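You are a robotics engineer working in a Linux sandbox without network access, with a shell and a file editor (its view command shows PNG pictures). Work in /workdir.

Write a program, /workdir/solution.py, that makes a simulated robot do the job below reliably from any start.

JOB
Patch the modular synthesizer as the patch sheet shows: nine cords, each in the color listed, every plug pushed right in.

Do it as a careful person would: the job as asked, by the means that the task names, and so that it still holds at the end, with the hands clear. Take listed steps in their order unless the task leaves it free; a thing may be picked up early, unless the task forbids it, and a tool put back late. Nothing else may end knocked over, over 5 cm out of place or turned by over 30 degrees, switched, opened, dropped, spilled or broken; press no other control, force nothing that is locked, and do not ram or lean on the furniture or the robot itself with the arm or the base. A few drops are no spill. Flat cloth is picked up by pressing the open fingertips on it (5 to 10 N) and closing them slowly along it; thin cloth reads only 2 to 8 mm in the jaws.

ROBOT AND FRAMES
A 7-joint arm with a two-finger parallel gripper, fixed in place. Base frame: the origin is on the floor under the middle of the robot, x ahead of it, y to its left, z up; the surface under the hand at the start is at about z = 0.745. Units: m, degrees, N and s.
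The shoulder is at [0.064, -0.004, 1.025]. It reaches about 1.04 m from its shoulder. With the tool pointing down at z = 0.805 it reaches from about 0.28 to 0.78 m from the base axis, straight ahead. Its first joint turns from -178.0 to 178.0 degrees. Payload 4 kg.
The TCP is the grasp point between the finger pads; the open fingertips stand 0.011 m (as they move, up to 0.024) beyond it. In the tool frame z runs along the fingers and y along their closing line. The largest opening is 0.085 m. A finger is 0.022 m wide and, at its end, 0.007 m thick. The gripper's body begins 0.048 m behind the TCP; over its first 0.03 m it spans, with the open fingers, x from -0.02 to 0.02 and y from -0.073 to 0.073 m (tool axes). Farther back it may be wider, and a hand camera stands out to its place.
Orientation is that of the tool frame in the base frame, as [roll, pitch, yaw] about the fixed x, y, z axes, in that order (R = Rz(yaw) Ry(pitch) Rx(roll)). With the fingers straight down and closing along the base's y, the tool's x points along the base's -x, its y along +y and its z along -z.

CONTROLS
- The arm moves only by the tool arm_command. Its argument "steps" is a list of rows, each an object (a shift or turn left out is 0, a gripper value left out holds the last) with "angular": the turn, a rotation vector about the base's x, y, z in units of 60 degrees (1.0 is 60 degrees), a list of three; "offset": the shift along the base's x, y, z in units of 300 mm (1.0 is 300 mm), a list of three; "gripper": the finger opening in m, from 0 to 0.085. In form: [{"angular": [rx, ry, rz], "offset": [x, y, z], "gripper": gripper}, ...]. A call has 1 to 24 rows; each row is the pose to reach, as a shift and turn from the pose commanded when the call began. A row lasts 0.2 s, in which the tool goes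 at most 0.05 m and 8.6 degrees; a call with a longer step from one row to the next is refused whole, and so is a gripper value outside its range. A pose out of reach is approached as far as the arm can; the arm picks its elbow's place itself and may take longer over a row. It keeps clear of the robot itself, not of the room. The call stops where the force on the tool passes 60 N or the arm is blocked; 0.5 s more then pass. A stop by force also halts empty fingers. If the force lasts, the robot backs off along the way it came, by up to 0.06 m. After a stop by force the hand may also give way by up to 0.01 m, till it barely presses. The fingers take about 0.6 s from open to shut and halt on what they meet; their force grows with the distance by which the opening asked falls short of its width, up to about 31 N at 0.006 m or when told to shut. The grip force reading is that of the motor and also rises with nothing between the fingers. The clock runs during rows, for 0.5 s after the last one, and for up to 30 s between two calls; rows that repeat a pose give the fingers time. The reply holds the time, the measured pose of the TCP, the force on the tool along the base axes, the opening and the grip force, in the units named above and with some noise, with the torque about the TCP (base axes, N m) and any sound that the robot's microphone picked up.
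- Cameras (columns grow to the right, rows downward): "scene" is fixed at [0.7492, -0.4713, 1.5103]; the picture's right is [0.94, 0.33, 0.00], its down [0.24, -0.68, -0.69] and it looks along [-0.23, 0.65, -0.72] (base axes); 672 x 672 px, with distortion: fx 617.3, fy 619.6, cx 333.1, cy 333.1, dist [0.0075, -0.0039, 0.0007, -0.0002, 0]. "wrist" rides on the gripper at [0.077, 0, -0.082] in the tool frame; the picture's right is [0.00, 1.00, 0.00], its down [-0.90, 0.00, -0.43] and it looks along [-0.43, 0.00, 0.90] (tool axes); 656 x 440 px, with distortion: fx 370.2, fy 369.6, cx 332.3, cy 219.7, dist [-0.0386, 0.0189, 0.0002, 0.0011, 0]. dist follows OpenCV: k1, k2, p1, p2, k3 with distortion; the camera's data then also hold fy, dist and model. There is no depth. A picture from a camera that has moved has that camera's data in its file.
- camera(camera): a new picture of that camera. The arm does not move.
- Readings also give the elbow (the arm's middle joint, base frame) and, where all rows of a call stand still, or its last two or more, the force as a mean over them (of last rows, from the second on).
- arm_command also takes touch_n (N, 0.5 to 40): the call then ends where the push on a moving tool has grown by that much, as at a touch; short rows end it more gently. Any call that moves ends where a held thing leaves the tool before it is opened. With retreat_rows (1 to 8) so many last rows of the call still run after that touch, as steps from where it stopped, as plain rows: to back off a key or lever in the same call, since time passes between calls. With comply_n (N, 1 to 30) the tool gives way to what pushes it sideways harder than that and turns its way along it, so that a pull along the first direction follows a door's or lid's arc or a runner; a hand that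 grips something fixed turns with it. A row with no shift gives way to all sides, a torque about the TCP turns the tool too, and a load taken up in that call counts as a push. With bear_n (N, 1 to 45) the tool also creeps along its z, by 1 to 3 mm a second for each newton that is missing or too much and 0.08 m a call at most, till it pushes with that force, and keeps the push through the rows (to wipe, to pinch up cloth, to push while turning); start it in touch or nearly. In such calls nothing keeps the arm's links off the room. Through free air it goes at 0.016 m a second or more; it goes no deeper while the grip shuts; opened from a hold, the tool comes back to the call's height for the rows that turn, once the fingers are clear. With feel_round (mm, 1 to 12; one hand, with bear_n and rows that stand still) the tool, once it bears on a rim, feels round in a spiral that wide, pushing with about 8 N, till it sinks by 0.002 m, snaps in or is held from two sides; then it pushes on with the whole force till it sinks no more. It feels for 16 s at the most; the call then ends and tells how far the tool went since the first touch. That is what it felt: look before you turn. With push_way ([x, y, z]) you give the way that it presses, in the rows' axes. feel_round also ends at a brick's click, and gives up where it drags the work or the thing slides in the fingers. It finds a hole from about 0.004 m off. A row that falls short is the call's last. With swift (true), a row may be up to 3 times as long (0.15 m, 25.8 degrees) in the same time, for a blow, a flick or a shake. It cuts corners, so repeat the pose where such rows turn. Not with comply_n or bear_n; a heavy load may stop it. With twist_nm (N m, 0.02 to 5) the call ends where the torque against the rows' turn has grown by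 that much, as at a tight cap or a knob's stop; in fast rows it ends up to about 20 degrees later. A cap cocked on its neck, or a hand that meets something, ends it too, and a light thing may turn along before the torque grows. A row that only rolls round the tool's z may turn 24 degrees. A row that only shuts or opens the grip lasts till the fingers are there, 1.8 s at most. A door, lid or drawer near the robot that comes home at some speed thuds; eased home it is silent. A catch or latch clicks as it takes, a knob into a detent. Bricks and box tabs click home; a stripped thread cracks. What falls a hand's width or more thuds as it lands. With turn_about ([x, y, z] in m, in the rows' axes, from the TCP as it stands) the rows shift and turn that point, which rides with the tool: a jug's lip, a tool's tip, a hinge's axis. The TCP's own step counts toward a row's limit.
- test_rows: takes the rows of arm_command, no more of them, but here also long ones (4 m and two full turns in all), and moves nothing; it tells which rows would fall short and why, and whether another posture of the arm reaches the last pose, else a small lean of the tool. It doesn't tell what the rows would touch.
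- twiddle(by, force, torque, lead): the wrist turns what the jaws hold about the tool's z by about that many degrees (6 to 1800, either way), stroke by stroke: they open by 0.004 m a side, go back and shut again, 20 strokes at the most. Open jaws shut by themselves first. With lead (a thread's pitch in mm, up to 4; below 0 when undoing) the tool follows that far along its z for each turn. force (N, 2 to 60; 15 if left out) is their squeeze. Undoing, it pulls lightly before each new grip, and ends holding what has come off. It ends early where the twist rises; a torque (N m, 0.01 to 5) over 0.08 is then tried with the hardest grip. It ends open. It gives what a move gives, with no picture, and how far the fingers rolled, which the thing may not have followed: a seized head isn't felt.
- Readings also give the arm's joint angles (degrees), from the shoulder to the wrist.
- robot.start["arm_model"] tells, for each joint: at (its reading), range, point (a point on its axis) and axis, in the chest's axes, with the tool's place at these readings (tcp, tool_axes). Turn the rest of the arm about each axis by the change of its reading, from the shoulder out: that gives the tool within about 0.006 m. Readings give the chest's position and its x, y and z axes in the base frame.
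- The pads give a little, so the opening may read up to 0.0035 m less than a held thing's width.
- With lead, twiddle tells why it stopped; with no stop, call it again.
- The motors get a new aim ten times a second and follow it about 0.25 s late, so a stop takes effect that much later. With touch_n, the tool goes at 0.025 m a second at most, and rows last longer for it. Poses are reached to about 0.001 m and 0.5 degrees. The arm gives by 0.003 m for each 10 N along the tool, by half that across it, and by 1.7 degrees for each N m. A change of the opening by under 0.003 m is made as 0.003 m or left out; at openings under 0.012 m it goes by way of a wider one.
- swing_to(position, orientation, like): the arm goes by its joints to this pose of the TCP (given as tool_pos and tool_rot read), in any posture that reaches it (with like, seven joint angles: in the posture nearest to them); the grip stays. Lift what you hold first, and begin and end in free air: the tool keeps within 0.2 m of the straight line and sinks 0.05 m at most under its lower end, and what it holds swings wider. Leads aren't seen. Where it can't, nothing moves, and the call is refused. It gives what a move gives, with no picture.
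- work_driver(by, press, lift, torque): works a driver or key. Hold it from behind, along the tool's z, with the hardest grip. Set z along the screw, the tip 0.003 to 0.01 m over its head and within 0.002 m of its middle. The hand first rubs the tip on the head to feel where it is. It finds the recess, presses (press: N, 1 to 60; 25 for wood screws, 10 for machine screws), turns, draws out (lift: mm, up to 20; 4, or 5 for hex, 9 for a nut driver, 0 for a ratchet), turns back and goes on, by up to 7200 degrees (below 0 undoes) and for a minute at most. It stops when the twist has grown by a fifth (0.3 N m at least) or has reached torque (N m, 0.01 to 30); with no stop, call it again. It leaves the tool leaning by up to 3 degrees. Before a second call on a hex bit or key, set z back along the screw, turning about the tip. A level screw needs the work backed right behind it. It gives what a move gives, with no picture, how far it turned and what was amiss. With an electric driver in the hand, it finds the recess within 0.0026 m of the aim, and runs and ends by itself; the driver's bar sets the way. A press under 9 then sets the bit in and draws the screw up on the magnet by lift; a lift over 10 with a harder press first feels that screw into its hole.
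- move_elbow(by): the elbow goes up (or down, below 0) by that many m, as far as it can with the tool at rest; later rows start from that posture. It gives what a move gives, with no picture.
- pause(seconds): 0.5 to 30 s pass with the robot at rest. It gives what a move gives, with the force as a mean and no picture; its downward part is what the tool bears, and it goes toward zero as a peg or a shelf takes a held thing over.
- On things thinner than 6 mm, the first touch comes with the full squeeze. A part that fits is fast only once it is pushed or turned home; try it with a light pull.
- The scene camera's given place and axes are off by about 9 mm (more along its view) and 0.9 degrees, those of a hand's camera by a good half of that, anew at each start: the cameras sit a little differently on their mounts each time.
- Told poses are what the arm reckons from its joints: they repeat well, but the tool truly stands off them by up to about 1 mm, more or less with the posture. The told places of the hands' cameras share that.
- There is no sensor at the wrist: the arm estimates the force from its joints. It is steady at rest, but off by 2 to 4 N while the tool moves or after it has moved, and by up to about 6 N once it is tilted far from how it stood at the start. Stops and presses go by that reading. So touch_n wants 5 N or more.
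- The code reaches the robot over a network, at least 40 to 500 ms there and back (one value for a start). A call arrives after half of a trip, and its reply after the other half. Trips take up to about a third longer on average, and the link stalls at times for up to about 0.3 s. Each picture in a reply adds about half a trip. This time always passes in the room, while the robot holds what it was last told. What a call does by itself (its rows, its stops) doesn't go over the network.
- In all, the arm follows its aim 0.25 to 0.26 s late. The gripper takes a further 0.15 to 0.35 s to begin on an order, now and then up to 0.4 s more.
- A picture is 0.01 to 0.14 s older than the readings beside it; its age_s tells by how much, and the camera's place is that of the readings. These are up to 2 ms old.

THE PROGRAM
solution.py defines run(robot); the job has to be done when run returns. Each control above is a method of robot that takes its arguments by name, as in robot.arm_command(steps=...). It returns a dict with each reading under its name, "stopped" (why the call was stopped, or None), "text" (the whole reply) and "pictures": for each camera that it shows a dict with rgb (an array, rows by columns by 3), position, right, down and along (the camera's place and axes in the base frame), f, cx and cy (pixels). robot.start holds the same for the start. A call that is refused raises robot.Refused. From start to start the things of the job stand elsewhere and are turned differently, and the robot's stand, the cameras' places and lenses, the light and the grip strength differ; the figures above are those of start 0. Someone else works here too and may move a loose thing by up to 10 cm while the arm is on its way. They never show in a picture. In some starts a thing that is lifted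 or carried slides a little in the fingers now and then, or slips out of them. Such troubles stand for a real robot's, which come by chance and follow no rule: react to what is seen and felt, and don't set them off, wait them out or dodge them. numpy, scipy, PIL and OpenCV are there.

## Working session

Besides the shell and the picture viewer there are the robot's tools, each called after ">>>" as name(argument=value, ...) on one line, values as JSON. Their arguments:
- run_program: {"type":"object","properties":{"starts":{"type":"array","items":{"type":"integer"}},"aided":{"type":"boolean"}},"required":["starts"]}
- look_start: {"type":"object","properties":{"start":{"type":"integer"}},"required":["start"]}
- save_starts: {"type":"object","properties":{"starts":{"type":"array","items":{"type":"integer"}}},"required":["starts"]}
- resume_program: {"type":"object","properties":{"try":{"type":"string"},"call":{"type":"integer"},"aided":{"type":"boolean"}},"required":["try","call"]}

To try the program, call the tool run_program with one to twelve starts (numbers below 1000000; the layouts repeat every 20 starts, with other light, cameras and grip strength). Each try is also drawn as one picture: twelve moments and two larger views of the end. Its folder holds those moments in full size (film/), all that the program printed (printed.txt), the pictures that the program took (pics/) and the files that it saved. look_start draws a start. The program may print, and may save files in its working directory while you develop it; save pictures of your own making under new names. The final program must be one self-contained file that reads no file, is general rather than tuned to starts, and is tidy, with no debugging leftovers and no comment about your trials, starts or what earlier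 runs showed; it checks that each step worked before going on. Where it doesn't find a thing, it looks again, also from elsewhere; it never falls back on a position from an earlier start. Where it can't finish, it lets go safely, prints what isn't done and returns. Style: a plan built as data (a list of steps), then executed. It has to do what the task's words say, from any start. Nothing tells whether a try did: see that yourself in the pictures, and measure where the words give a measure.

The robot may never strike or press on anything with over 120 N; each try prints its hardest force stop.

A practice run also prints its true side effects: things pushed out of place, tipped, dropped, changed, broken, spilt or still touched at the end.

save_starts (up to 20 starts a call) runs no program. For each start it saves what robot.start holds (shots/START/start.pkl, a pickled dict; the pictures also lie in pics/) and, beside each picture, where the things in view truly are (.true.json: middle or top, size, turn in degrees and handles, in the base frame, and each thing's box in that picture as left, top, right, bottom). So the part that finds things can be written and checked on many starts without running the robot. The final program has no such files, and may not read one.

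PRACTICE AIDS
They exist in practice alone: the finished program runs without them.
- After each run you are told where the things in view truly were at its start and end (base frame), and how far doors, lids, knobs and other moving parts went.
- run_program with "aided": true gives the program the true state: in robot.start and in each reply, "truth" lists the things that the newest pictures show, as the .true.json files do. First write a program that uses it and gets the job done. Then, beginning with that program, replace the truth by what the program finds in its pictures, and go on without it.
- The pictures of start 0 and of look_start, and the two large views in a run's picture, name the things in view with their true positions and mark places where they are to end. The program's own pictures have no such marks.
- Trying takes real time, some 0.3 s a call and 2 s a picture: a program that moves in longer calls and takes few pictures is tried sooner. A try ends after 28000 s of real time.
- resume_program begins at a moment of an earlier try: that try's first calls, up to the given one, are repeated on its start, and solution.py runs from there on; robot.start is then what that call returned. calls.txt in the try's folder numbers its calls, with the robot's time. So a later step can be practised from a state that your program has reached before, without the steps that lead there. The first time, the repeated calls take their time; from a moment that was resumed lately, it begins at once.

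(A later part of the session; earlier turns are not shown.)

```bash
cd /workdir; cat src/e_room.py src/f_pilot.py
```

```text
# ---------------------------------------------------------------- following cords

FLAT_BENDS = np.radians(block([-34, -24, -16, -9, -4, 0, 4, 9, 16, 24, 34], [0], [0])[:, :2])
FREE_BENDS = np.radians(block([-30, -16, -6, 0, 6, 16, 30], [-30, -16, -6, 0, 6, 16, 30], [0])[:, :2])


def trace(plug, toll, choices, others=()):
    """Follow a plug's cord in steps of 5 mm, each with one of the choices of a sideways and an upward bend.

    The path that pays the least toll and bends least wins. Gives the plug among `others` at which it ends,
    or None, and the path as far as it is sure.
    """
    x, y, z = -plug.axis
    paths, headings = plug.at(-BARREL - RELIEF)[None, None], np.array([[np.arctan2(y, x), np.arcsin(z) * choices[:, 1].any()]])
    bends, costs, best = np.zeros((1, 2)), np.zeros(1), (np.inf, None, None)
    for count in range(1, 61):
        parent, bend = np.repeat(np.arange(len(costs)), len(choices)), np.tile(choices, (len(costs), 1))
        climb = headings[parent, 1] + bend[:, 1]
        bearing = headings[parent, 0] + bend[:, 0] / np.maximum(np.abs(np.cos(climb)), 0.4)
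        way = np.column_stack([np.cos(bearing) * np.cos(climb), np.sin(bearing) * np.cos(climb), np.sin(climb)])
        place = paths[parent, -1] + 0.005 * way
        cost = costs[parent] + toll(place) + toll(place - 0.0025 * way) + 3 * norm(bend) ** 2 + 5 * norm(bend - bends[parent]) ** 2
        order = np.argsort(cost)
        keys = np.round(np.column_stack([place / 0.002, way / 0.25]))[order] @ [1e12, 1e9, 1e6, 1e4, 1e2, 1]
        keep = order[np.sort(np.unique(keys, return_index=True)[1])[:160]]
        paths = np.concatenate([paths[parent[keep]], place[keep, None]], 1)
        headings, bends, costs = np.column_stack([bearing, climb])[keep], bend[keep], cost[keep]
        for other in others if count * 0.005 > CORD_LENGTH - 0.03 else ():
            total = costs + 2000 * norm(paths[:, -1] - other.at(-BARREL - RELIEF)) + 20 * (1 - way[keep] @ other.axis)
            if total.min() < min(best[0], costs.min() + 25, 85):
                best = (total.min(), other, paths[total.argmin()])
    if best[1] is None:
        return None, paths[0][:max(2, np.argmax(np.append(np.cumsum(toll(paths[0]) > 1.5) > 2, True)) - 2)]
    return best[1:]


def leads_onto_panel(views, plug, room):
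    """Whether a plug's cord is seen to climb onto the synthesizer."""
    def sights(points):
        return map(np.array, zip(*(colour_depth(view, plug.colour, points) for view in views)))

    def toll(points):
        depths, shown = sights(points)
        return np.where(shown, np.clip(1.3 - 1000 * depths, 0, 4), 1.0).mean(0) + 4 * (points[:, 2] < room.table - 0.002)

    _, path = trace(plug, toll, FREE_BENDS)
    depths, shown = sights(path)
    sure = np.all((depths > 0) | ~shown, 0) & (shown.sum(0) >= 2)
    local = room.local(path)
    over = np.all((local > CASE_LOW * [1, 1, 0]) & (local < CASE_HIGH + UP), 1)
    leads_onto_panel.info = (int(np.sum(sure & over)), int(np.argmax(sure & over)), round(float(sure[:np.argmax(sure & over) + 1].mean()), 1), path)  #DBG
    return np.sum(sure & over) >= 3


# ---------------------------------------------------------------- the room

class Room:
    """The synthesizer with its plugs, and all else that the hand has to keep clear of."""

    def __init__(self, panel):
        self.panel = panel
        self.plugged = {}

    @property
    def table(self):
        return self.panel[2, 3] - CASE_HEIGHT

    @property
    def right(self):
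        return self.panel[:3, 0]

    @property
    def back(self):
        return self.panel[:3, 1]

    def jack(self, name):
        return apply(self.panel, JACKS[name])

    def spot(self, x, y, height=0.0):
        """The point at this height over the table."""
        return apply(self.panel, np.array([x, y, height - CASE_HEIGHT]))

    def local(self, points):
        return apply(inverse(self.panel), points)

    def obstacles(self, arches):
        """Rounded boxes in the panel frame: case, patch sheet, walls, knobs, plugs, and the space of their cords."""
        boxes = [(CASE_LOW, CASE_HIGH, 0), ([-0.27, 0.09, -1], [0.27, 1, 0.05], 0), ([-0.27, 0.125, -1], [0.27, 1, 0.27], 0),
                 ([-2, -1, -1], [-0.66, 1, 2], 0), ([-2, 0.28, -1], [2, 1, 2], 0)]
        boxes += [([x, KNOB_ROW, 0], [x, KNOB_ROW, 0.01], 0.009) for x in MODULE_X]
        boxes += [(JACKS[name], JACKS[name] + UP * 0.04, BARREL_RADIUS) for name in self.plugged]
        if arches:
            boxes += [(JACKS[name], JACKS[name] + UP * 0.075, 0.045) for name in self.plugged]
        return [np.array(column, np.float32) for column in zip(*boxes)]

    def clearance(self, points, arches=False):
        """Distance of points from the obstacles, up to 0.03 m."""
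        local = self.local(points).astype(np.float32)
        flat = local.reshape(-1, 3)
        least = np.full(len(flat), 0.03, np.float32)
        for low, high, radius in zip(*self.obstacles(arches)):
            near = np.flatnonzero((flat[:, 1] > low[1] - radius - 0.03) & (flat[:, 2] < high[2] + radius + 0.03))
            outside = np.maximum(np.maximum(low - flat[near], flat[near] - high), 0)
            least[near] = np.minimum(least[near], norm(outside) - radius)
        return least.reshape(local.shape[:-1])

    def ground(self, point):
        """The height of what lies under a point: the panel or the table."""
        local = self.local(point)[:2]
        return self.panel[2, 3] if np.all((local > CASE_LOW[:2]) & (local < CASE_HIGH[:2])) else self.table

    def hand_clearance(self, poses, arches=False, touching=False):
        """For each pose, how near the hand comes to anything; with `touching`, the fingertips may reach the ground."""
        poses = np.asarray(poses)
        points = HAND @ poses[:, :3, :3].transpose(0, 2, 1) + poses[:, None, :3, 3]
        points[:, HAND[:, 2] > 0.008, 2] += 0.009 * touching
        return np.minimum(self.clearance(points, arches), points[..., 2] - self.table).min(1)


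@dataclass
class Cord:
    """A loose cord on the table, as seen from one of its plugs."""
    plug: Plug
    other: Plug = None
    path: np.ndarray = None
    covered: int = 0


class TableMap:
    """What lies on the table, in cells of a millimetre."""

    def __init__(self, room, views, low=(-0.64, -0.38), high=(0.64, 0.2), without=None):
        self.room, self.frame, self.low = room, room.panel, np.array(low)
        xs, ys = (np.arange(a, b, 0.001) for a, b in zip(low, high))
        grid = np.stack([*np.meshgrid(xs, ys), np.full((len(ys), len(xs)), 0.003 - CASE_HEIGHT)], -1)
        free = (np.abs(grid[..., 0]) > CASE_HIGH[0] + 0.06 * (grid[..., 1] > CASE_HIGH[1])) | (grid[..., 1] < CASE_LOW[1])
        points, nearest = apply(self.frame, grid), np.full(free.shape, 9.0)
        self.depth = {colour: np.full(free.shape, -0.6, np.float32) for colour in COLOURS}
        for view in views:
            distance = norm(points - view.place)
            rows, columns = np.nonzero(free & (distance < np.minimum(nearest, 0.6)))
            pixels = view.project(points[rows, columns])
            shown = view.shows(pixels, 4) & (sample(cv2.dilate(view.hand, disc(4)), pixels) < 0.5)
            if without is not None:
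                spine = view.project(without.at(np.linspace(-0.05, 0, 26)))
                shown &= norm(pixels[:, None] - spine).min(1) * view.pixel_size(without.middle) > 0.006
            cells = rows[shown], columns[shown]
            nearest[cells] = distance[cells]
            for colour in COLOURS:
                self.depth[colour][cells] = sample(view.field(colour), pixels[shown]) * view.pixel_size(points[cells]) * 1000
        self.seen = nearest < 9
        self.taken = (np.max(list(self.depth.values()), 0) > 0).astype(np.uint8)
        self.taken = cv2.morphologyEx(self.taken, cv2.MORPH_OPEN, np.ones((2, 2), np.uint8))

    def cells(self, points):
        return (apply(inverse(self.frame), points)[..., :2] - self.low) * 1000

    def draw(self, image, points, value, width):
        cv2.polylines(image, [np.round(self.cells(points) * 4).astype(np.int32)], False, value, width, shift=2)

    def heights(self, plugs):
        """How high the loose things stand in each cell."""
        heights = 0.005 * self.taken.astype(np.float32)
        for plug in plugs:
            self.draw(heights, plug.at(np.array([0, PIN - 0.001])), 0.007, 3)
            self.draw(heights, plug.at(np.array([-0.028, -0.003])), 0.0095, 8)
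        return heights

    def in_the_way(self, heights, plug, grasps):
        """For each grasp of the plug, how many points of the fingers would meet other loose things."""
        heights = heights.copy()
        self.draw(heights, plug.at(np.array([-0.036, PIN - 0.003])), 0, 12)
        points = FINGERTIPS @ grasps[:, :3, :3].transpose(0, 2, 1) + grasps[:, None, :3, 3]
        tops = sample(heights, self.cells(points))
        return np.sum((tops > 0.002) & (points[..., 2] < self.room.table + tops), 1)

    def follow(self, plug, others):
        """The cord of a plug, traced to one of the other plugs; cords of other colours may cross it."""
        own = self.depth[plug.colour]
        crossing = np.max([self.depth[colour] for colour in COLOURS if colour != plug.colour], 0)
        tolls = np.minimum(np.clip(1.3 - own, 0, 4), np.where(crossing > -1.5, 1.0, 4)).astype(np.float32)
        other, path = trace(plug, lambda points: sample(tolls, self.cells(points)), FLAT_BENDS, others)
        path[:, 2] = self.room.table + CORD_RADIUS
        fine = self.cells(np.concatenate([path[:-1] + k * np.diff(path, axis=0) for k in (0, 0.25, 0.5, 0.75)]))
        return Cord(plug, other, path, int(np.sum((sample(crossing, fine) > -0.3) & (sample(own, fine) < 0))))

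    def cords(self, plugs):
        return [self.follow(plug, [other for other in plugs if other.colour == plug.colour and other is not plug]) for plug in plugs]


def plugs_on_table(room, views, colours=COLOURS):
    """All plugs that lie flat on the table in these views."""
    found = [plug for view in views for colour in colours for plug in lying_plugs(view, colour, room.table)]
    return distinct([plug for plug in found if room.clearance(plug.middle[None])[0] > 0.002])


# ---------------------------------------------------------------- getting about

class Pilot:
    """Takes the hand through the room, clear of everything and within the arm's reach."""

    def __init__(self, arm, room):
        self.arm, self.room, self.kinematics = arm, room, arm.kinematics

    def raised(self, tool, height):
        return shifted(tool, UP * max(0.0, self.room.table + height - apply(tool, PINCH)[2]))

    def outward(self, point):
        return level(point - self.kinematics.shoulder)

    def routes(self, start, goal):
        """Ways to a pose that pass over all that is in between, the lowest first."""
        heights = [(0, 0), (0.12, 0), (0, 0.12), (0.12, 0.12), (0.2, 0), (0, 0.2), (0.2, 0.12), (0.2, 0.2), (0.27, 0.2), (0.27, 0.27)]
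        for long_way in (False, True):
            found = 0
            for first, last in heights:
                a, b = self.raised(start, first), self.raised(goal, last)
                across = [a, *turning(a, b, long_way)]
                if found < 2 and self.room.hand_clearance([a, *path_through(across, 0.03, 15)], arches=True).min() > 0.008:
                    found += 1
                    yield path_through([start, *across, goal])

    def rows_to(self, goal, untwisted=True):
        """Rows to a pose that the joints allow, or None; if `untwisted`, the arm has to arrive in a plain posture."""
        for rows in self.routes(self.arm.aim, goal):
            (joints,), (margin,), (elbow,), (strain,) = self.kinematics.track(self.arm.joints, [rows])
            plain = np.all(np.abs(joints[[2, 4]]) < np.radians([55, 105])) and self.kinematics.margin(joints) > 5 and strain < 60
            if margin > min(2.5, self.kinematics.margin(self.arm.joints) - 1) and elbow > self.room.table + 0.25 and (plain or not untwisted):
                return np.concatenate([rows, rows[-1:]])
        return None

    def swing_toward(self, goal):
        """Go by the joints, in short swings, to a plain posture a little above the goal; tells whether that worked."""
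        kinematics, start = self.kinematics, self.arm.joints
        (posture,), _ = kinematics.postures([goal])
        least, best = np.inf, None
        for first, last in sorted(itertools.product((0, 12, 24, 38), (8, 18, 32)), key=sum):
            if first + last >= least:
                break
            corners = [start, kinematics.lifted(start, first), kinematics.lifted(posture, last)]
            tools = kinematics.poses(joint_path(corners, 6))
            away = norm(tools[:, :3, 3] - tools[0, :3, 3])
            detour = away + norm(tools[:, :3, 3] - tools[-1, :3, 3]) - away[-1]
            if detour.max() < 0.6 and np.all(self.room.hand_clearance(tools) > np.clip(away / 4, 0.002, 0.025)):
                cost = first + last + 1500 * np.maximum(0.012 - self.room.hand_clearance(tools[1:], arches=True), 0).sum()
                if cost < least:
                    least, best = cost, joint_path(corners, [40] * 6 + [360])[1:]
        log("  swings", least, None if best is None else len(best))  #DBG
        return best is not None and all(self.arm.swing(tool, joints) for tool, joints in zip(kinematics.poses(best), best))

    def swing_high(self):
        """Rise, and let the robot find its own way to a high posture from which any other is easy to reach."""
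        self.arm.move(self.raised(self.arm.aim, 0.24))
        toward = self.room.panel[:3, 3]
        for wrist, elbow in ((40, 115), (15, 130), (70, 95)) if self.arm.pose[2, 3] > self.room.table + 0.17 else ():
            joints = np.append(np.arctan2(toward[1], toward[0]), np.radians([-5, 0, elbow, 0, wrist, 0]))
            if self.arm.swing(self.kinematics.poses(joints[None])[0], joints):
                return

    def travel(self, goal):
        """Take the empty hand to a pose, straightening out a twisted arm on the way; tells whether it got there."""
        if abs(self.arm.gap - OPENING) > 0.003:
            self.arm.grip(OPENING)
        for attempt in range(4):
            rows = self.rows_to(goal, untwisted=attempt == 0)
            if rows is not None and self.arm.follow(rows):
                return True
            if attempt == 2 or (attempt < 2 and not self.swing_toward(goal)):
                self.swing_high()
        return False

    def approach(self, goal):
        if not self.travel(goal):
            raise Trouble("the arm finds no way to its goal")

    def look_at(self, target, distance, heading=None, lean=0, aside=0.0, suits=lambda tool: True):
        """A view of a place from about this distance, or None; the camera leans along the heading and stands `aside` to its right."""
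        outward = self.outward(target)
        heading = self.room.back if heading is None else heading
        choices = []
        for more, farther, turn in itertools.product((0, 12, -12, 24, -24, 36, 48), (1, 1.2, 1.45), (0, -25, 25, -50, 50)):
            sight = about(np.cross(outward, UP), more) @ leaning(about(UP, turn) @ heading, lean)
            tool = viewpoint(target, distance * farther, sight, about(UP, turn) @ heading)
            choices.append((abs(more) / 12 + 6 * farther + abs(turn) / 25, shifted(tool, np.cross(heading, UP) * aside * farther)))
        tools = [tool for _, tool in sorted(choices, key=lambda choice: choice[0])]
        free = (tool for tool, margin in zip(tools, self.kinematics.postures(tools)[1])
                if margin > 10 and suits(tool) and self.room.hand_clearance([tool], arches=True)[0] > 0.012)
        free = list(itertools.islice(free, 4))
        if free and self.travel(next((tool for tool in free if self.rows_to(tool) is not None), free[0])):
            return self.arm.look()
        return None

    def best_path(self, choices, tether=None):
        """Of (cost, legs) choices for the loaded hand, the legs that suit the arm best, or None; a leg is a list of poses."""
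        if not choices:
            return None
        paths = [path_through([self.arm.aim] + [tool for leg in legs for tool in leg]) for _, legs in choices]
        _, margins, elbows, strains = self.kinematics.track(self.arm.joints, paths)
        costs = np.array([cost for cost, _ in choices]) + np.maximum(14 - margins, 0) / 3 + np.maximum(strains - 25, 0) / 15
        log("  paths", len(paths), "ok", int((margins > 1.5).sum()), "best margin", margins.max())  #DBG
        for k in np.argsort(costs):
            if margins[k] < 1.5 or elbows[k] < self.room.table + 0.2 or (tether is not None and not tether(paths[k])):
                continue
            if self.room.hand_clearance(paths[k], touching=True).min() > 0.0015 and self.arm.reaches(paths[k]):
                log("  path", k, costs[k], margins[k], strains[k])  #DBG
                return choices[k][1]
        return None


# ---------------------------------------------------------------- grasps

@dataclass
class Grasp:
    """A way to take a plug. The hand comes from `out`, and its fingers make the angle `slant` with the plug."""
    out: np.ndarray
    slant: float
    camera: int     # 1 with the camera on the cord's side, -1 on the pin's
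    slide: float    # along the plug, from the usual place
    cost: float = 0.0

    @property
    def fits_jack(self):
        """Whether the hand stays clear of the panel when the plug goes in."""
        return self.camera > 0 and self.slant < 80 and self.slide <= 0

    def depth(self, plug, ground):
        """How far past the plug's axis the fingertips can reach."""
        corners = apply(self.tool(plug, 0.0), block((-0.011, 0.011), (-0.015, 0.015), (FINGER_END,)))
        return min(0.0065, (corners[:, 2].min() - ground - 0.0002) / max(self.out[2], 0.05))

    def tool(self, plug, depth):
        out = unit(self.out - (self.out @ plug.axis) * plug.axis)
        sine, cosine = np.sin(np.radians(self.slant)), np.cos(np.radians(self.slant))
        turn = axes(plug.axis * cosine - out * sine, self.camera * (-plug.axis * sine - out * cosine))
        lead = np.sign(round(cosine, 3))
        along = -0.003 - 0.022 * sine if self.camera > 0 and self.slant < 80 else -BARREL / 2 - 0.004 * lead
        return pose(plug.at(along + self.slide) - out * depth, turn, np.array([self.camera * lead * FINGER_HALF_WIDTH, 0, FINGER_END]))

    def pose_for(self, plug, room):
        return self.tool(plug, self.depth(plug, room.ground(plug.middle)))


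def possible_grasps(plug, room):
    """Grasps that reach well round the plug, with the ones that lead straight to a jack cheapest."""
    top = axes(plug.axis, UP - 0.3 * room.back * (abs(plug.axis[2]) > 0.8))[:, 0]
    ways = [(68, 1, 0, 0), (76, 1, 0, 0.4), (60, 1, 0, 0.5)]
    ways += [(slant, camera, slide, 8 + abs(slant - 90) / 20 + abs(slide) * 100) for slide in (0, 0.006, -0.006)
             for slant, camera in ((90, 1), (90, -1), (70, -1), (55, -1), (110, 1), (110, -1), (120, 1), (135, 1))]
    grasps = [Grasp(about(plug.axis, roll) @ top, slant, camera, slide, cost + abs(roll) / 50)
              for roll in (0, 20, -20, 45, -45, 70, -70, 95, -95, 125, -125) for slant, camera, slide, cost in ways if roll == 0 or slide == 0]
    return [grasp for grasp in grasps if grasp.out[2] > -0.2 and grasp.depth(plug, room.ground(plug.middle)) > 0.003]


def holding(held, axis, toward):
    """The tool's rotation that points a held plug along `axis`, with the fingers reaching for it along `toward`."""
    return axes(axis, toward) @ axes(held.axis, UP).T


def placing(held, tip, axis, toward):
    return pose(tip, holding(held, axis, toward), held.at(PIN))


def spread(views, plug):
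    """The widest angle, round a plug's axis, between views that show it."""
    sights = [np.cross(view.place - plug.middle, plug.axis) for view in views if shows_plug(view, plug)]
    return max((angle_between(a, b) for a in sights for b in sights), default=0.0)


def settle(views, plug, room):
    """Fit a plug to views from different sides, and let it rest on the ground where it seems to."""
    others = plugs_in_space(views, plug.colour, lambda points: norm(points - plug.middle) < 0.02)
    free = min([fit_plug(views, plug), *others], key=lambda fit: fit.misfit + 0.002 * norm(fit.middle - plug.middle))
    ground = room.ground(free.middle)
    supports = [(0.0125, ground + 0.00175), *lying_on(ground)]
    gaps = [free.at(along)[2] - height for along, height in supports]
    log("  free fit", [v.n for v in views if shows_plug(v, free)], "gaps", (np.array(gaps) * 1e3).round(1), "tilt %.1f misfit %.2f spread %.0f" % (np.degrees(np.arcsin(free.axis[2])), free.misfit * 1e3, spread(views, free)))  #DBG
    if min(gaps) > 0.003:
        return free
    flat = abs(free.axis[2]) < np.sin(np.radians(3.5))
    return fit_plug(views, free, supports[1:] if flat else [supports[np.argmin(gaps)]])
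```

```bash
cd /workdir; sed -n 1,360p src/g_skills.py
```

```text
# ---------------------------------------------------------------- the work

STATIONS = [(-0.36, 0.0), (-0.34, -0.18), (-0.11, -0.17), (0.11, -0.17), (0.34, -0.18), (0.36, 0.0)]
HEADINGS = (0, 8, -8, 16, -16, 24, -24)
CARRY_HEIGHT, LAID_REACH = 0.335, 0.235
GOOD_FIT, FAIR_FIT, NO_FIT = 0.0005, 0.0008, 0.0014
# Where a pin feels for its jack, in mm ahead of and beside the place that the pictures give.
SEARCH = [(0, 0), (1.8, 0), (-1.8, 0), (3.6, 0), (-3.6, 0), (0.9, 1.6), (0.9, -1.6), (5.4, 0), (-5.4, 0), (-0.9, 1.6), (-0.9, -1.6),
          (7.2, 0), (-7.2, 0)]


@dataclass
class Landing:
    """Where the free end of a cord is laid while its other end goes into a jack."""
    spot: np.ndarray
    outward: np.ndarray     # from the jack to the spot
    cost: float


class Patcher:
    """The skills that the plan is made of."""

    def __init__(self, robot):
        self.arm = Arm(robot)
        self.room = self.pilot = self.map = None
        self.held = None        # the plug in the hand, in the tool frame
        self.loose = []         # plugs on the table at the last survey
        self.cords = []
        self.cord = None        # the one in work
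        self.landing = None
        self.trail = []         # poses that the held plug has come through
        self.dropped = None     # where a plug was lost
        self.unloaded = 0.0     # the upward force reading before a push
        self.failed = []        # places where a grasp did not work

    # ---- looking

    def find_synthesizer(self):
        """Find the panel, and how the hand camera truly sits."""
        arm = self.arm
        start_view = arm.look()
        panel, share = find_panel(arm.scene())
        if panel is None:
            raise Trouble("the synthesizer is not in the scene picture")
        panel[2, 3] = TABLE_Z + CASE_HEIGHT
        room = self.room = Room(panel)
        self.pilot = Pilot(arm, room)
        views = []
        for x, y in ((-0.06, -0.05), (0.06, -0.08), (-0.15, -0.08)):
            views.append(self.pilot.look_at(room.spot(x, y), 0.38))
            panel, share = find_panel(views[-1]) if views[-1] else (None, 0)
            log("panel", share)  #DBG
            if share > 0.7:
                break
        else:
            raise Trouble("the hand camera does not find the panel")
        room.panel = panel
        for x, y, distance, turn, lean in ((-0.13, 0.0, 0.2, -20, 10), (0.08, 0.0, 0.22, 25, 0), (0.16, -0.06, 0.32, 0, 0)):
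            views.append(self.pilot.look_at(room.spot(x, y, CASE_HEIGHT), distance, about(UP, turn) @ room.back, lean))
        views = [start_view] + [view for view in views if view]
        panel, correction, fingers = calibrate(views, panel, arm.told_mount)
        panel, share = fit_panel(views[1:], panel, (0.0015,))
        log("calibrated", panel_numbers(panel), correction, fingers, share)  #DBG
        if share < 0.7 or fingers < 0.35:
            raise Trouble("the pictures of the panel and the fingers do not agree")
        room.panel, arm.correction = panel, correction

    def survey(self, everywhere=False):
        """Map the loose cords; places where none lay before are left out, unless `everywhere` is set."""
        room = self.room
        known = np.concatenate([cord.path for cord in self.cords]) if self.cords and not everywhere else None
        spots = [room.spot(x, y) for x, y in STATIONS]
        if known is not None:
            nearest = set(norm(known[:, None] - np.array(spots)).argmin(1))
            spots = [spot for k, spot in enumerate(spots) if k in nearest or k in (2, 3)]
        if (self.arm.pose[:3, 3] - room.panel[:3, 3]) @ room.right > 0:
            spots.reverse()
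        views = [view for view in (self.pilot.look_at(spot, 0.34) for spot in spots) if view]
        self.follow_panel(views)
        self.map, self.loose = TableMap(room, views), plugs_on_table(room, views)
        self.cords = self.map.cords(self.loose)
        log("survey", [v.n for v in views], [(c.plug.colour[0], *np.round(room.local(c.plug.middle)[:2] * 1e3).astype(int).tolist(), c.other is not None, c.covered) for c in self.cords])  #DBG

    def panel_in(self, view):
        """The panel's pose as this view gives it."""
        panel, share = fit_panel([view], self.room.panel, (0.003, 0.0015))
        log("  panel moved", (panel[:3, 3] - self.room.panel[:3, 3]) * 1e3, share)  #DBG
        if share < 0.4:
            raise Trouble("the panel is not where it was")
        return panel

    def follow_panel(self, views):
        """Find the panel anew if it has been moved."""
        if fit_panel(views, self.room.panel, (0.003, 0.0015))[1] < 0.5:
            panel, share = max((find_panel(view) for view in views), key=lambda fit: fit[1])
            log("PANEL anew", share, None if panel is None else panel_numbers(panel))  #DBG
            if share > 0.6:
                self.room.panel = fit_panel(views, panel, (0.003, 0.0015))[0]

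    def search(self, colour, target, distance, wanted):
        """Plugs of a colour that are loose around a place, in any attitude."""
        room = self.room
        standing = np.array([room.jack(name) + UP * BARREL / 2 for name in room.plugged] + [np.zeros(3)])

        def possible(points):
            heights = points[:, 2] - room.table
            return wanted(points) & (heights > 0) & (heights < 0.16) & (norm(points[:, None] - standing).min(1) > 0.012)

        views = [self.pilot.look_at(target, distance, lean=lean, aside=aside * distance) for lean, aside in ((0, -0.3), (22, 0), (0, 0.3))]
        views = [view for view in views if view]
        plugs = [fit_plug(views, plug) for view in views for plug in lying_plugs(view, colour, room.table)]
        plugs = distinct([plug for plug in plugs + plugs_in_space(views, colour, possible)
                          if plug.misfit < 0.0006 and possible(plug.at(np.array([-BARREL, 0]))).all() and spread(views, plug) > 8])
        log("  search", [v.n for v in views], *[f"{np.round(room.local(p.front) * 1e3)}{np.round(p.axis @ room.panel[:3, :3], 1)}{p.misfit * 1e3:.2f}" for p in plugs])  #DBG
        return plugs

    def lay_there(self, plug):
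        """Whether this plug is one of those that lay on the table at the last survey."""
        return any(old.colour == plug.colour and norm(old.middle - plug.middle) < 0.012 and old.axis @ plug.axis > 0.85 for old in self.loose)

    # ---- taking a plug

    def best_grasp(self, plug, table_map, others):
        room = self.room
        grasps = possible_grasps(plug, room)
        if not grasps:
            return None
        tools = np.array([grasp.pose_for(plug, room) for grasp in grasps])
        _, margins = self.arm.kinematics.postures(tools)
        hindered = table_map.in_the_way(table_map.heights(others), plug, tools) if table_map else np.zeros(len(tools))
        for grasp, margin, count in zip(grasps, margins, hindered):
            grasp.cost += max(12 - margin, 0) / 3 + 1.5 * min(count, 8) + 0.1 * count if margin > 4 else np.inf
        best = None
        for grasp, tool in sorted(zip(grasps, tools), key=lambda pair: pair[0].cost):
            if grasp.cost >= (best.cost if best else np.inf):
                break
            clearance = room.hand_clearance([tool, shifted(tool, grasp.out * 0.035)], touching=True).min()
            grasp.cost += max(0.008 - clearance, 0) * 500
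            if clearance > 0.0025 and (best is None or grasp.cost < best.cost):
                best = grasp
        return best

    def examine(self, plug, grasp):
        """Look at a plug closely, from both sides; gives its pose and the views."""
        tool = grasp.pose_for(plug, self.room)
        heading, views = level(tool[:3, 0] + tool[:3, 2]), []
        for aside, lean in ((0.065, -20), (-0.065, -20), (0.1, 0), (-0.1, 0)):
            views += [view for view in [self.pilot.look_at(plug.middle, 0.19, heading, lean, aside)] if view]
            if len(views) > 1:
                fitted = settle(views, plug, self.room)
                if fitted.misfit < (GOOD_FIT if len(views) < 3 else FAIR_FIT) and spread(views, fitted) > 18:
                    return fitted, views
        self.failed.append(plug.middle)
        raise Trouble("the plug is not to be made out where it was")

    def take(self, plug, grasp):
        """Look at a plug closely, choose the grasp anew and grip it; gives the grasp."""
        arm, room = self.arm, self.room
        plug, views = self.examine(plug, grasp)
        x, y, _ = room.local(plug.middle)
        around = TableMap(room, views, (x - 0.08, y - 0.08), (x + 0.08, y + 0.08), plug)
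        grasp = self.best_grasp(plug, around, [other for other in plugs_on_table(room, views) if norm(other.middle - plug.middle) > 0.008])
        if grasp is None:
            self.failed.append(plug.middle)
            raise Trouble("the plug cannot be gripped")
        self.pilot.approach(shifted(grasp.pose_for(plug, room), grasp.out * 0.035))
        near = arm.look()
        plug = settle(views + [near], plug, room)
        log("  take", (room.local(plug.front) * 1e3).round(), (plug.axis @ room.panel[:3, :3]).round(2), "misfit %.2f near %.2f" % (plug.misfit * 1e3, plug_misfit([near], plug.colour, plug.front, plug.axis)[0] * 1e3), grasp.slant, grasp.camera, grasp.out.round(2), grasp.cost)  #DBG
        if shows_plug(near, plug) and plug_misfit([near], plug.colour, plug.front, plug.axis)[0] > NO_FIT:
            raise Trouble("the plug is no longer where it was")
        self.failed.append(plug.middle)
        tool = grasp.pose_for(plug, room)
        arm.move(tool, step=0.012, rest=1)
        if (arm.pose[:3, 3] - tool[:3, 3]) @ grasp.out < 0.0025:
            arm.grip(0.0)
        if not 0.0075 < arm.gap < 0.0108:
            arm.look(True)  #DBG
            arm.grip(OPENING)
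            arm.shift(grasp.out * 0.035)
            raise Trouble("the fingers did not get the plug")
        self.failed.pop()
        held = plug.moved(inverse(arm.look().tool))
        log("  held", held.front, held.axis, arm.gap, arm.reply["gripper_force"])  #DBG
        self.held = Plug(plug.colour, held.front * [1, 0, 1], unit(held.axis * [1, 0, 1]))
        self.trail = [shifted(arm.aim, UP * 0.004)]
        self.carry([shifted(arm.aim, unit(grasp.out + UP) * 0.04)], 0.015)
        return grasp

    def carry(self, poses, step=0.025, rest=0):
        done = self.arm.move(*poses, step=step, rest=rest)
        if not done:
            self.arm.move(self.arm.aim, rest=2)
        self.check_grip()
        if not done:
            raise Trouble("the arm could not carry the plug all the way")
        self.trail += poses

    def check_grip(self):
        if self.arm.gap < 0.007:
            self.dropped = apply(self.arm.pose, PINCH)
            raise Trouble("the plug slipped from the fingers")

    def put_down(self, places, tether=None):
        """Lay the held plug flat on the table, at the first that will do of these places for its tip, each with its direction."""
        arm, choices = self.arm, []
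        for cost, (tip, axis) in enumerate(places):
            tool = placing(self.held, tip * [1, 1, 0] + UP * (self.room.table + BARREL_RADIUS + 0.0005), axis, -UP)
            tool = shifted(tool, UP * max(0, self.room.table + 0.0007 - apply(tool, FINGERTIPS)[:, 2].min()))
            for height, long_way in itertools.product((0.04, 0.08, 0.13), (False, True)):
                start, end = self.pilot.raised(arm.aim, height), self.pilot.raised(tool, height)
                choices.append((cost + 10 * height + 2 * long_way, [[start, *turning(start, end, long_way), shifted(tool, UP * 0.015)], [tool]]))
        legs = self.pilot.best_path(choices, tether)
        if legs is None:
            raise Trouble("there is no place to put the plug down")
        self.carry(legs[0], 0.02)
        self.carry(legs[1], 0.008)
        arm.grip(OPENING)
        self.held = None
        arm.shift(UP * 0.05, step=0.02)

    # ---- plugging in

    def headings(self, held, jack):
        """Directions from which the hand can put a held plug into a jack, each with its cost."""
        room = self.room
        headings = [about(UP, angle) @ room.back for angle in HEADINGS]
        homes = [placing(held, room.jack(jack) - UP * PIN, -UP, heading) for heading in headings]
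        clearances = room.hand_clearance(homes, touching=True)
        return [(abs(angle) / 12 + max(0.008 - clearance, 0) * 400, heading)
                for angle, heading, clearance in zip(HEADINGS, headings, clearances) if clearance > 0.002]

    def insert(self, jack):
        """Put the held plug, which stands upright over the jack, in; then let go of it."""
        arm, room = self.arm, self.room
        heading, place = level(arm.aim[:3, 2]), room.jack(jack)
        for height in (0.016, 0.007):
            self.carry([placing(self.held, place + UP * height, -UP, heading)], 0.008, rest=1)
            place = apply(self.panel_in(arm.look()), JACKS[jack])
        surface = None
        for ahead, aside in SEARCH:
            target = place + (heading * ahead + np.cross(heading, UP) * aside) / 1000 - UP * (surface or 0)
            depth = self.feel_for_hole(target, heading, 0.0024 if surface is None else 0.0018)
            if depth > 0.007:
                break
            surface = depth if surface is None else surface + min(depth, 0)
            self.carry([placing(self.held, target + UP * (0.004 - min(depth, 0)), -UP, heading)], 0.004)
            arm.look(True)  #DBG
        else:
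            raise Trouble("the pin does not find the jack")
        load = self.press(self.held, 20, PIN + 0.0012 - depth)
        log("RESULT", jack, "snap" if arm.snapped else "NO SNAP", (ahead, aside), "load %.1f" % load, "surface", surface)  #DBG
        room.plugged[jack], self.held = self.held.colour, None
        self.release()
        there = arm.snapped or self.press_home(jack, place, heading)
        self.back_off()
        arm.look(); arm.scene()  #DBG
        if not there:
            del room.plugged[jack]
            self.dropped = place
            raise Trouble("the plug does not stand in the jack")

    def back_off(self):
        aim = self.arm.aim
        self.arm.move(shifted(aim, -0.035 * aim[:3, 2]), shifted(aim, -0.07 * aim[:3, 2] + 0.03 * UP), step=0.018)

    def step_down(self, plug, target, upright, gain, way=1):
        """Lower a held plug by 2 mm, keeping it upright over the target although the arm gives and drifts under the load."""
        arm = self.arm
        tip, aimed = apply(arm.pose, plug.at(PIN)), apply(arm.aim, plug.at(PIN))
        drift = arm.kinematics.drift(arm.joints) * 0.8 * (way * (tip[2] - aimed[2]) > 0.0015)
        turn = rotation(0.7 * rotation_vector(upright @ arm.pose[:3, :3].T)) @ arm.aim[:3, :3]
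        arm.move(pose(aimed + gain * (target - tip) * [1, 1, 0] - (UP + drift) * 0.002 * way, turn, plug.at(PIN)))
        tip, aimed = apply(arm.pose, plug.at(PIN)), apply(arm.aim, plug.at(PIN))
        frame = axes(UP, np.cross(level(upright[:, 2]), UP)); log("   push", ((tip - target) @ frame * 1e3).round(1), ((tip - aimed) @ frame * 1e3).round(1), (arm.force @ frame).round(1), arm.gap)  #DBG
        return target[2] - tip[2], tip[2] - aimed[2]

    def wiggle(self):
        """Circle a little under the load, which frees a pin that binds in its jack."""
        angles = np.linspace(0, 2 * np.pi, 9)
        circle = [shifted(self.arm.aim, 0.0025 * np.array([np.cos(angle), np.sin(angle), 0])) for angle in angles]
        self.arm.follow(circle + [self.arm.aim])

    def feel_for_hole(self, target, heading, rim):
        """Lower the held plug until it stops or is well in, and give its depth; only past `rim` is it pushed with some force."""
        arm, upright = self.arm, holding(self.held, -UP, heading)
        arm.snapped, self.unloaded = False, arm.force[2]
        for _ in range(25):
            depth, give = self.step_down(self.held, target, upright, 0.45)
            self.check_grip()
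            if depth > 0.007 or give > (0.0028 if depth < rim else 0.0105):
                break
            if give > 0.007:
                self.wiggle()
        return depth

    def press(self, plug, limit, travel):
        """Push a gripped plug down until it snaps in, the load passes `limit` or the hand has gone `travel`; gives the highest load."""
        arm, gap, highest = self.arm, self.arm.gap, 0.0
        target, upright = apply(arm.pose, plug.at(PIN)), holding(plug, -UP, level(arm.pose[:3, 2]))
        for _ in range(40):
            depth, _ = self.step_down(plug, target, upright, 0.45)
            highest = max(highest, arm.force[2] - self.unloaded)
            if arm.snapped or depth > travel or abs(arm.gap - gap) > 0.002:
                break
            if highest > 12:
                self.wiggle()
            if arm.snapped or highest > limit:
                break
        return highest

    def release(self):
        """Take the load off a plug in its jack, and open the fingers."""
        self.arm.move(self.arm.pose, step=0.005)
        self.arm.grip(OPENING)
        self.arm.look()

    def press_home(self, jack, place, heading):
        """Push a plug right in with the fingers closed on its strain relief, so that they bear on the barrel's rim.

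        Tells whether a plug stood in the jack.
        """
        arm, turn, there = self.arm, axes(leaning(heading, 74), UP), False
        for standing_out in (0.003, 0.0065, 0.0):
            plug = Plug(self.room.plugged[jack], place + UP * standing_out, -UP)
            tool = pose(plug.at(-BARREL - 0.002) + heading * 0.007, turn, np.array([-FINGER_HALF_WIDTH, 0, FINGER_END]))
            arm.move(shifted(arm.aim, UP * 0.004), tool, step=0.008, turn=4, rest=1)
            arm.look()
            arm.move(tool, rest=1)
            arm.grip(0.0)
            self.unloaded, gap, load = arm.force[2], arm.gap, 0.0
            log("  relief", arm.gap); arm.look(True)  #DBG
            if 0.003 < gap < 0.008:
                load = self.press(plug.moved(inverse(arm.pose)), 42, 0.012)
            log("RESULT2", jack, "snap" if arm.snapped else "NO SNAP", "load %.1f" % load, gap, arm.gap); arm.look(True)  #DBG
            self.release()
            there |= gap > 0.003
            if arm.snapped or load > 42:
                return True
        return there

    def unplug(self, jack):
        """Pull the plug out of a jack, and keep hold of it."""
        arm, room = self.arm, self.room
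        colour = room.plugged.pop(jack)
        try:
            grasp = Grasp(-room.back, 68, 1, 0)
            plug = Plug(colour, room.jack(jack), -UP)
            held = plug.moved(inverse(grasp.tool(plug, 0.0065)))
            headings = [heading for _, heading in sorted(self.headings(held, jack), key=lambda item: item[0])]
        finally:
            room.plugged[jack] = colour
        homes = [placing(held, plug.at(PIN), -UP, heading) for heading in headings]
        ways = [(home, heading) for home, heading in zip(homes, headings) if arm.kinematics.postures([home])[1][0] > 4]
        if not ways:
            raise Trouble("the plug cannot be reached to be pulled out")
        home, heading = ways[0]
        self.pilot.approach(shifted(home, -0.04 * home[:3, 2] + 0.01 * UP))
```

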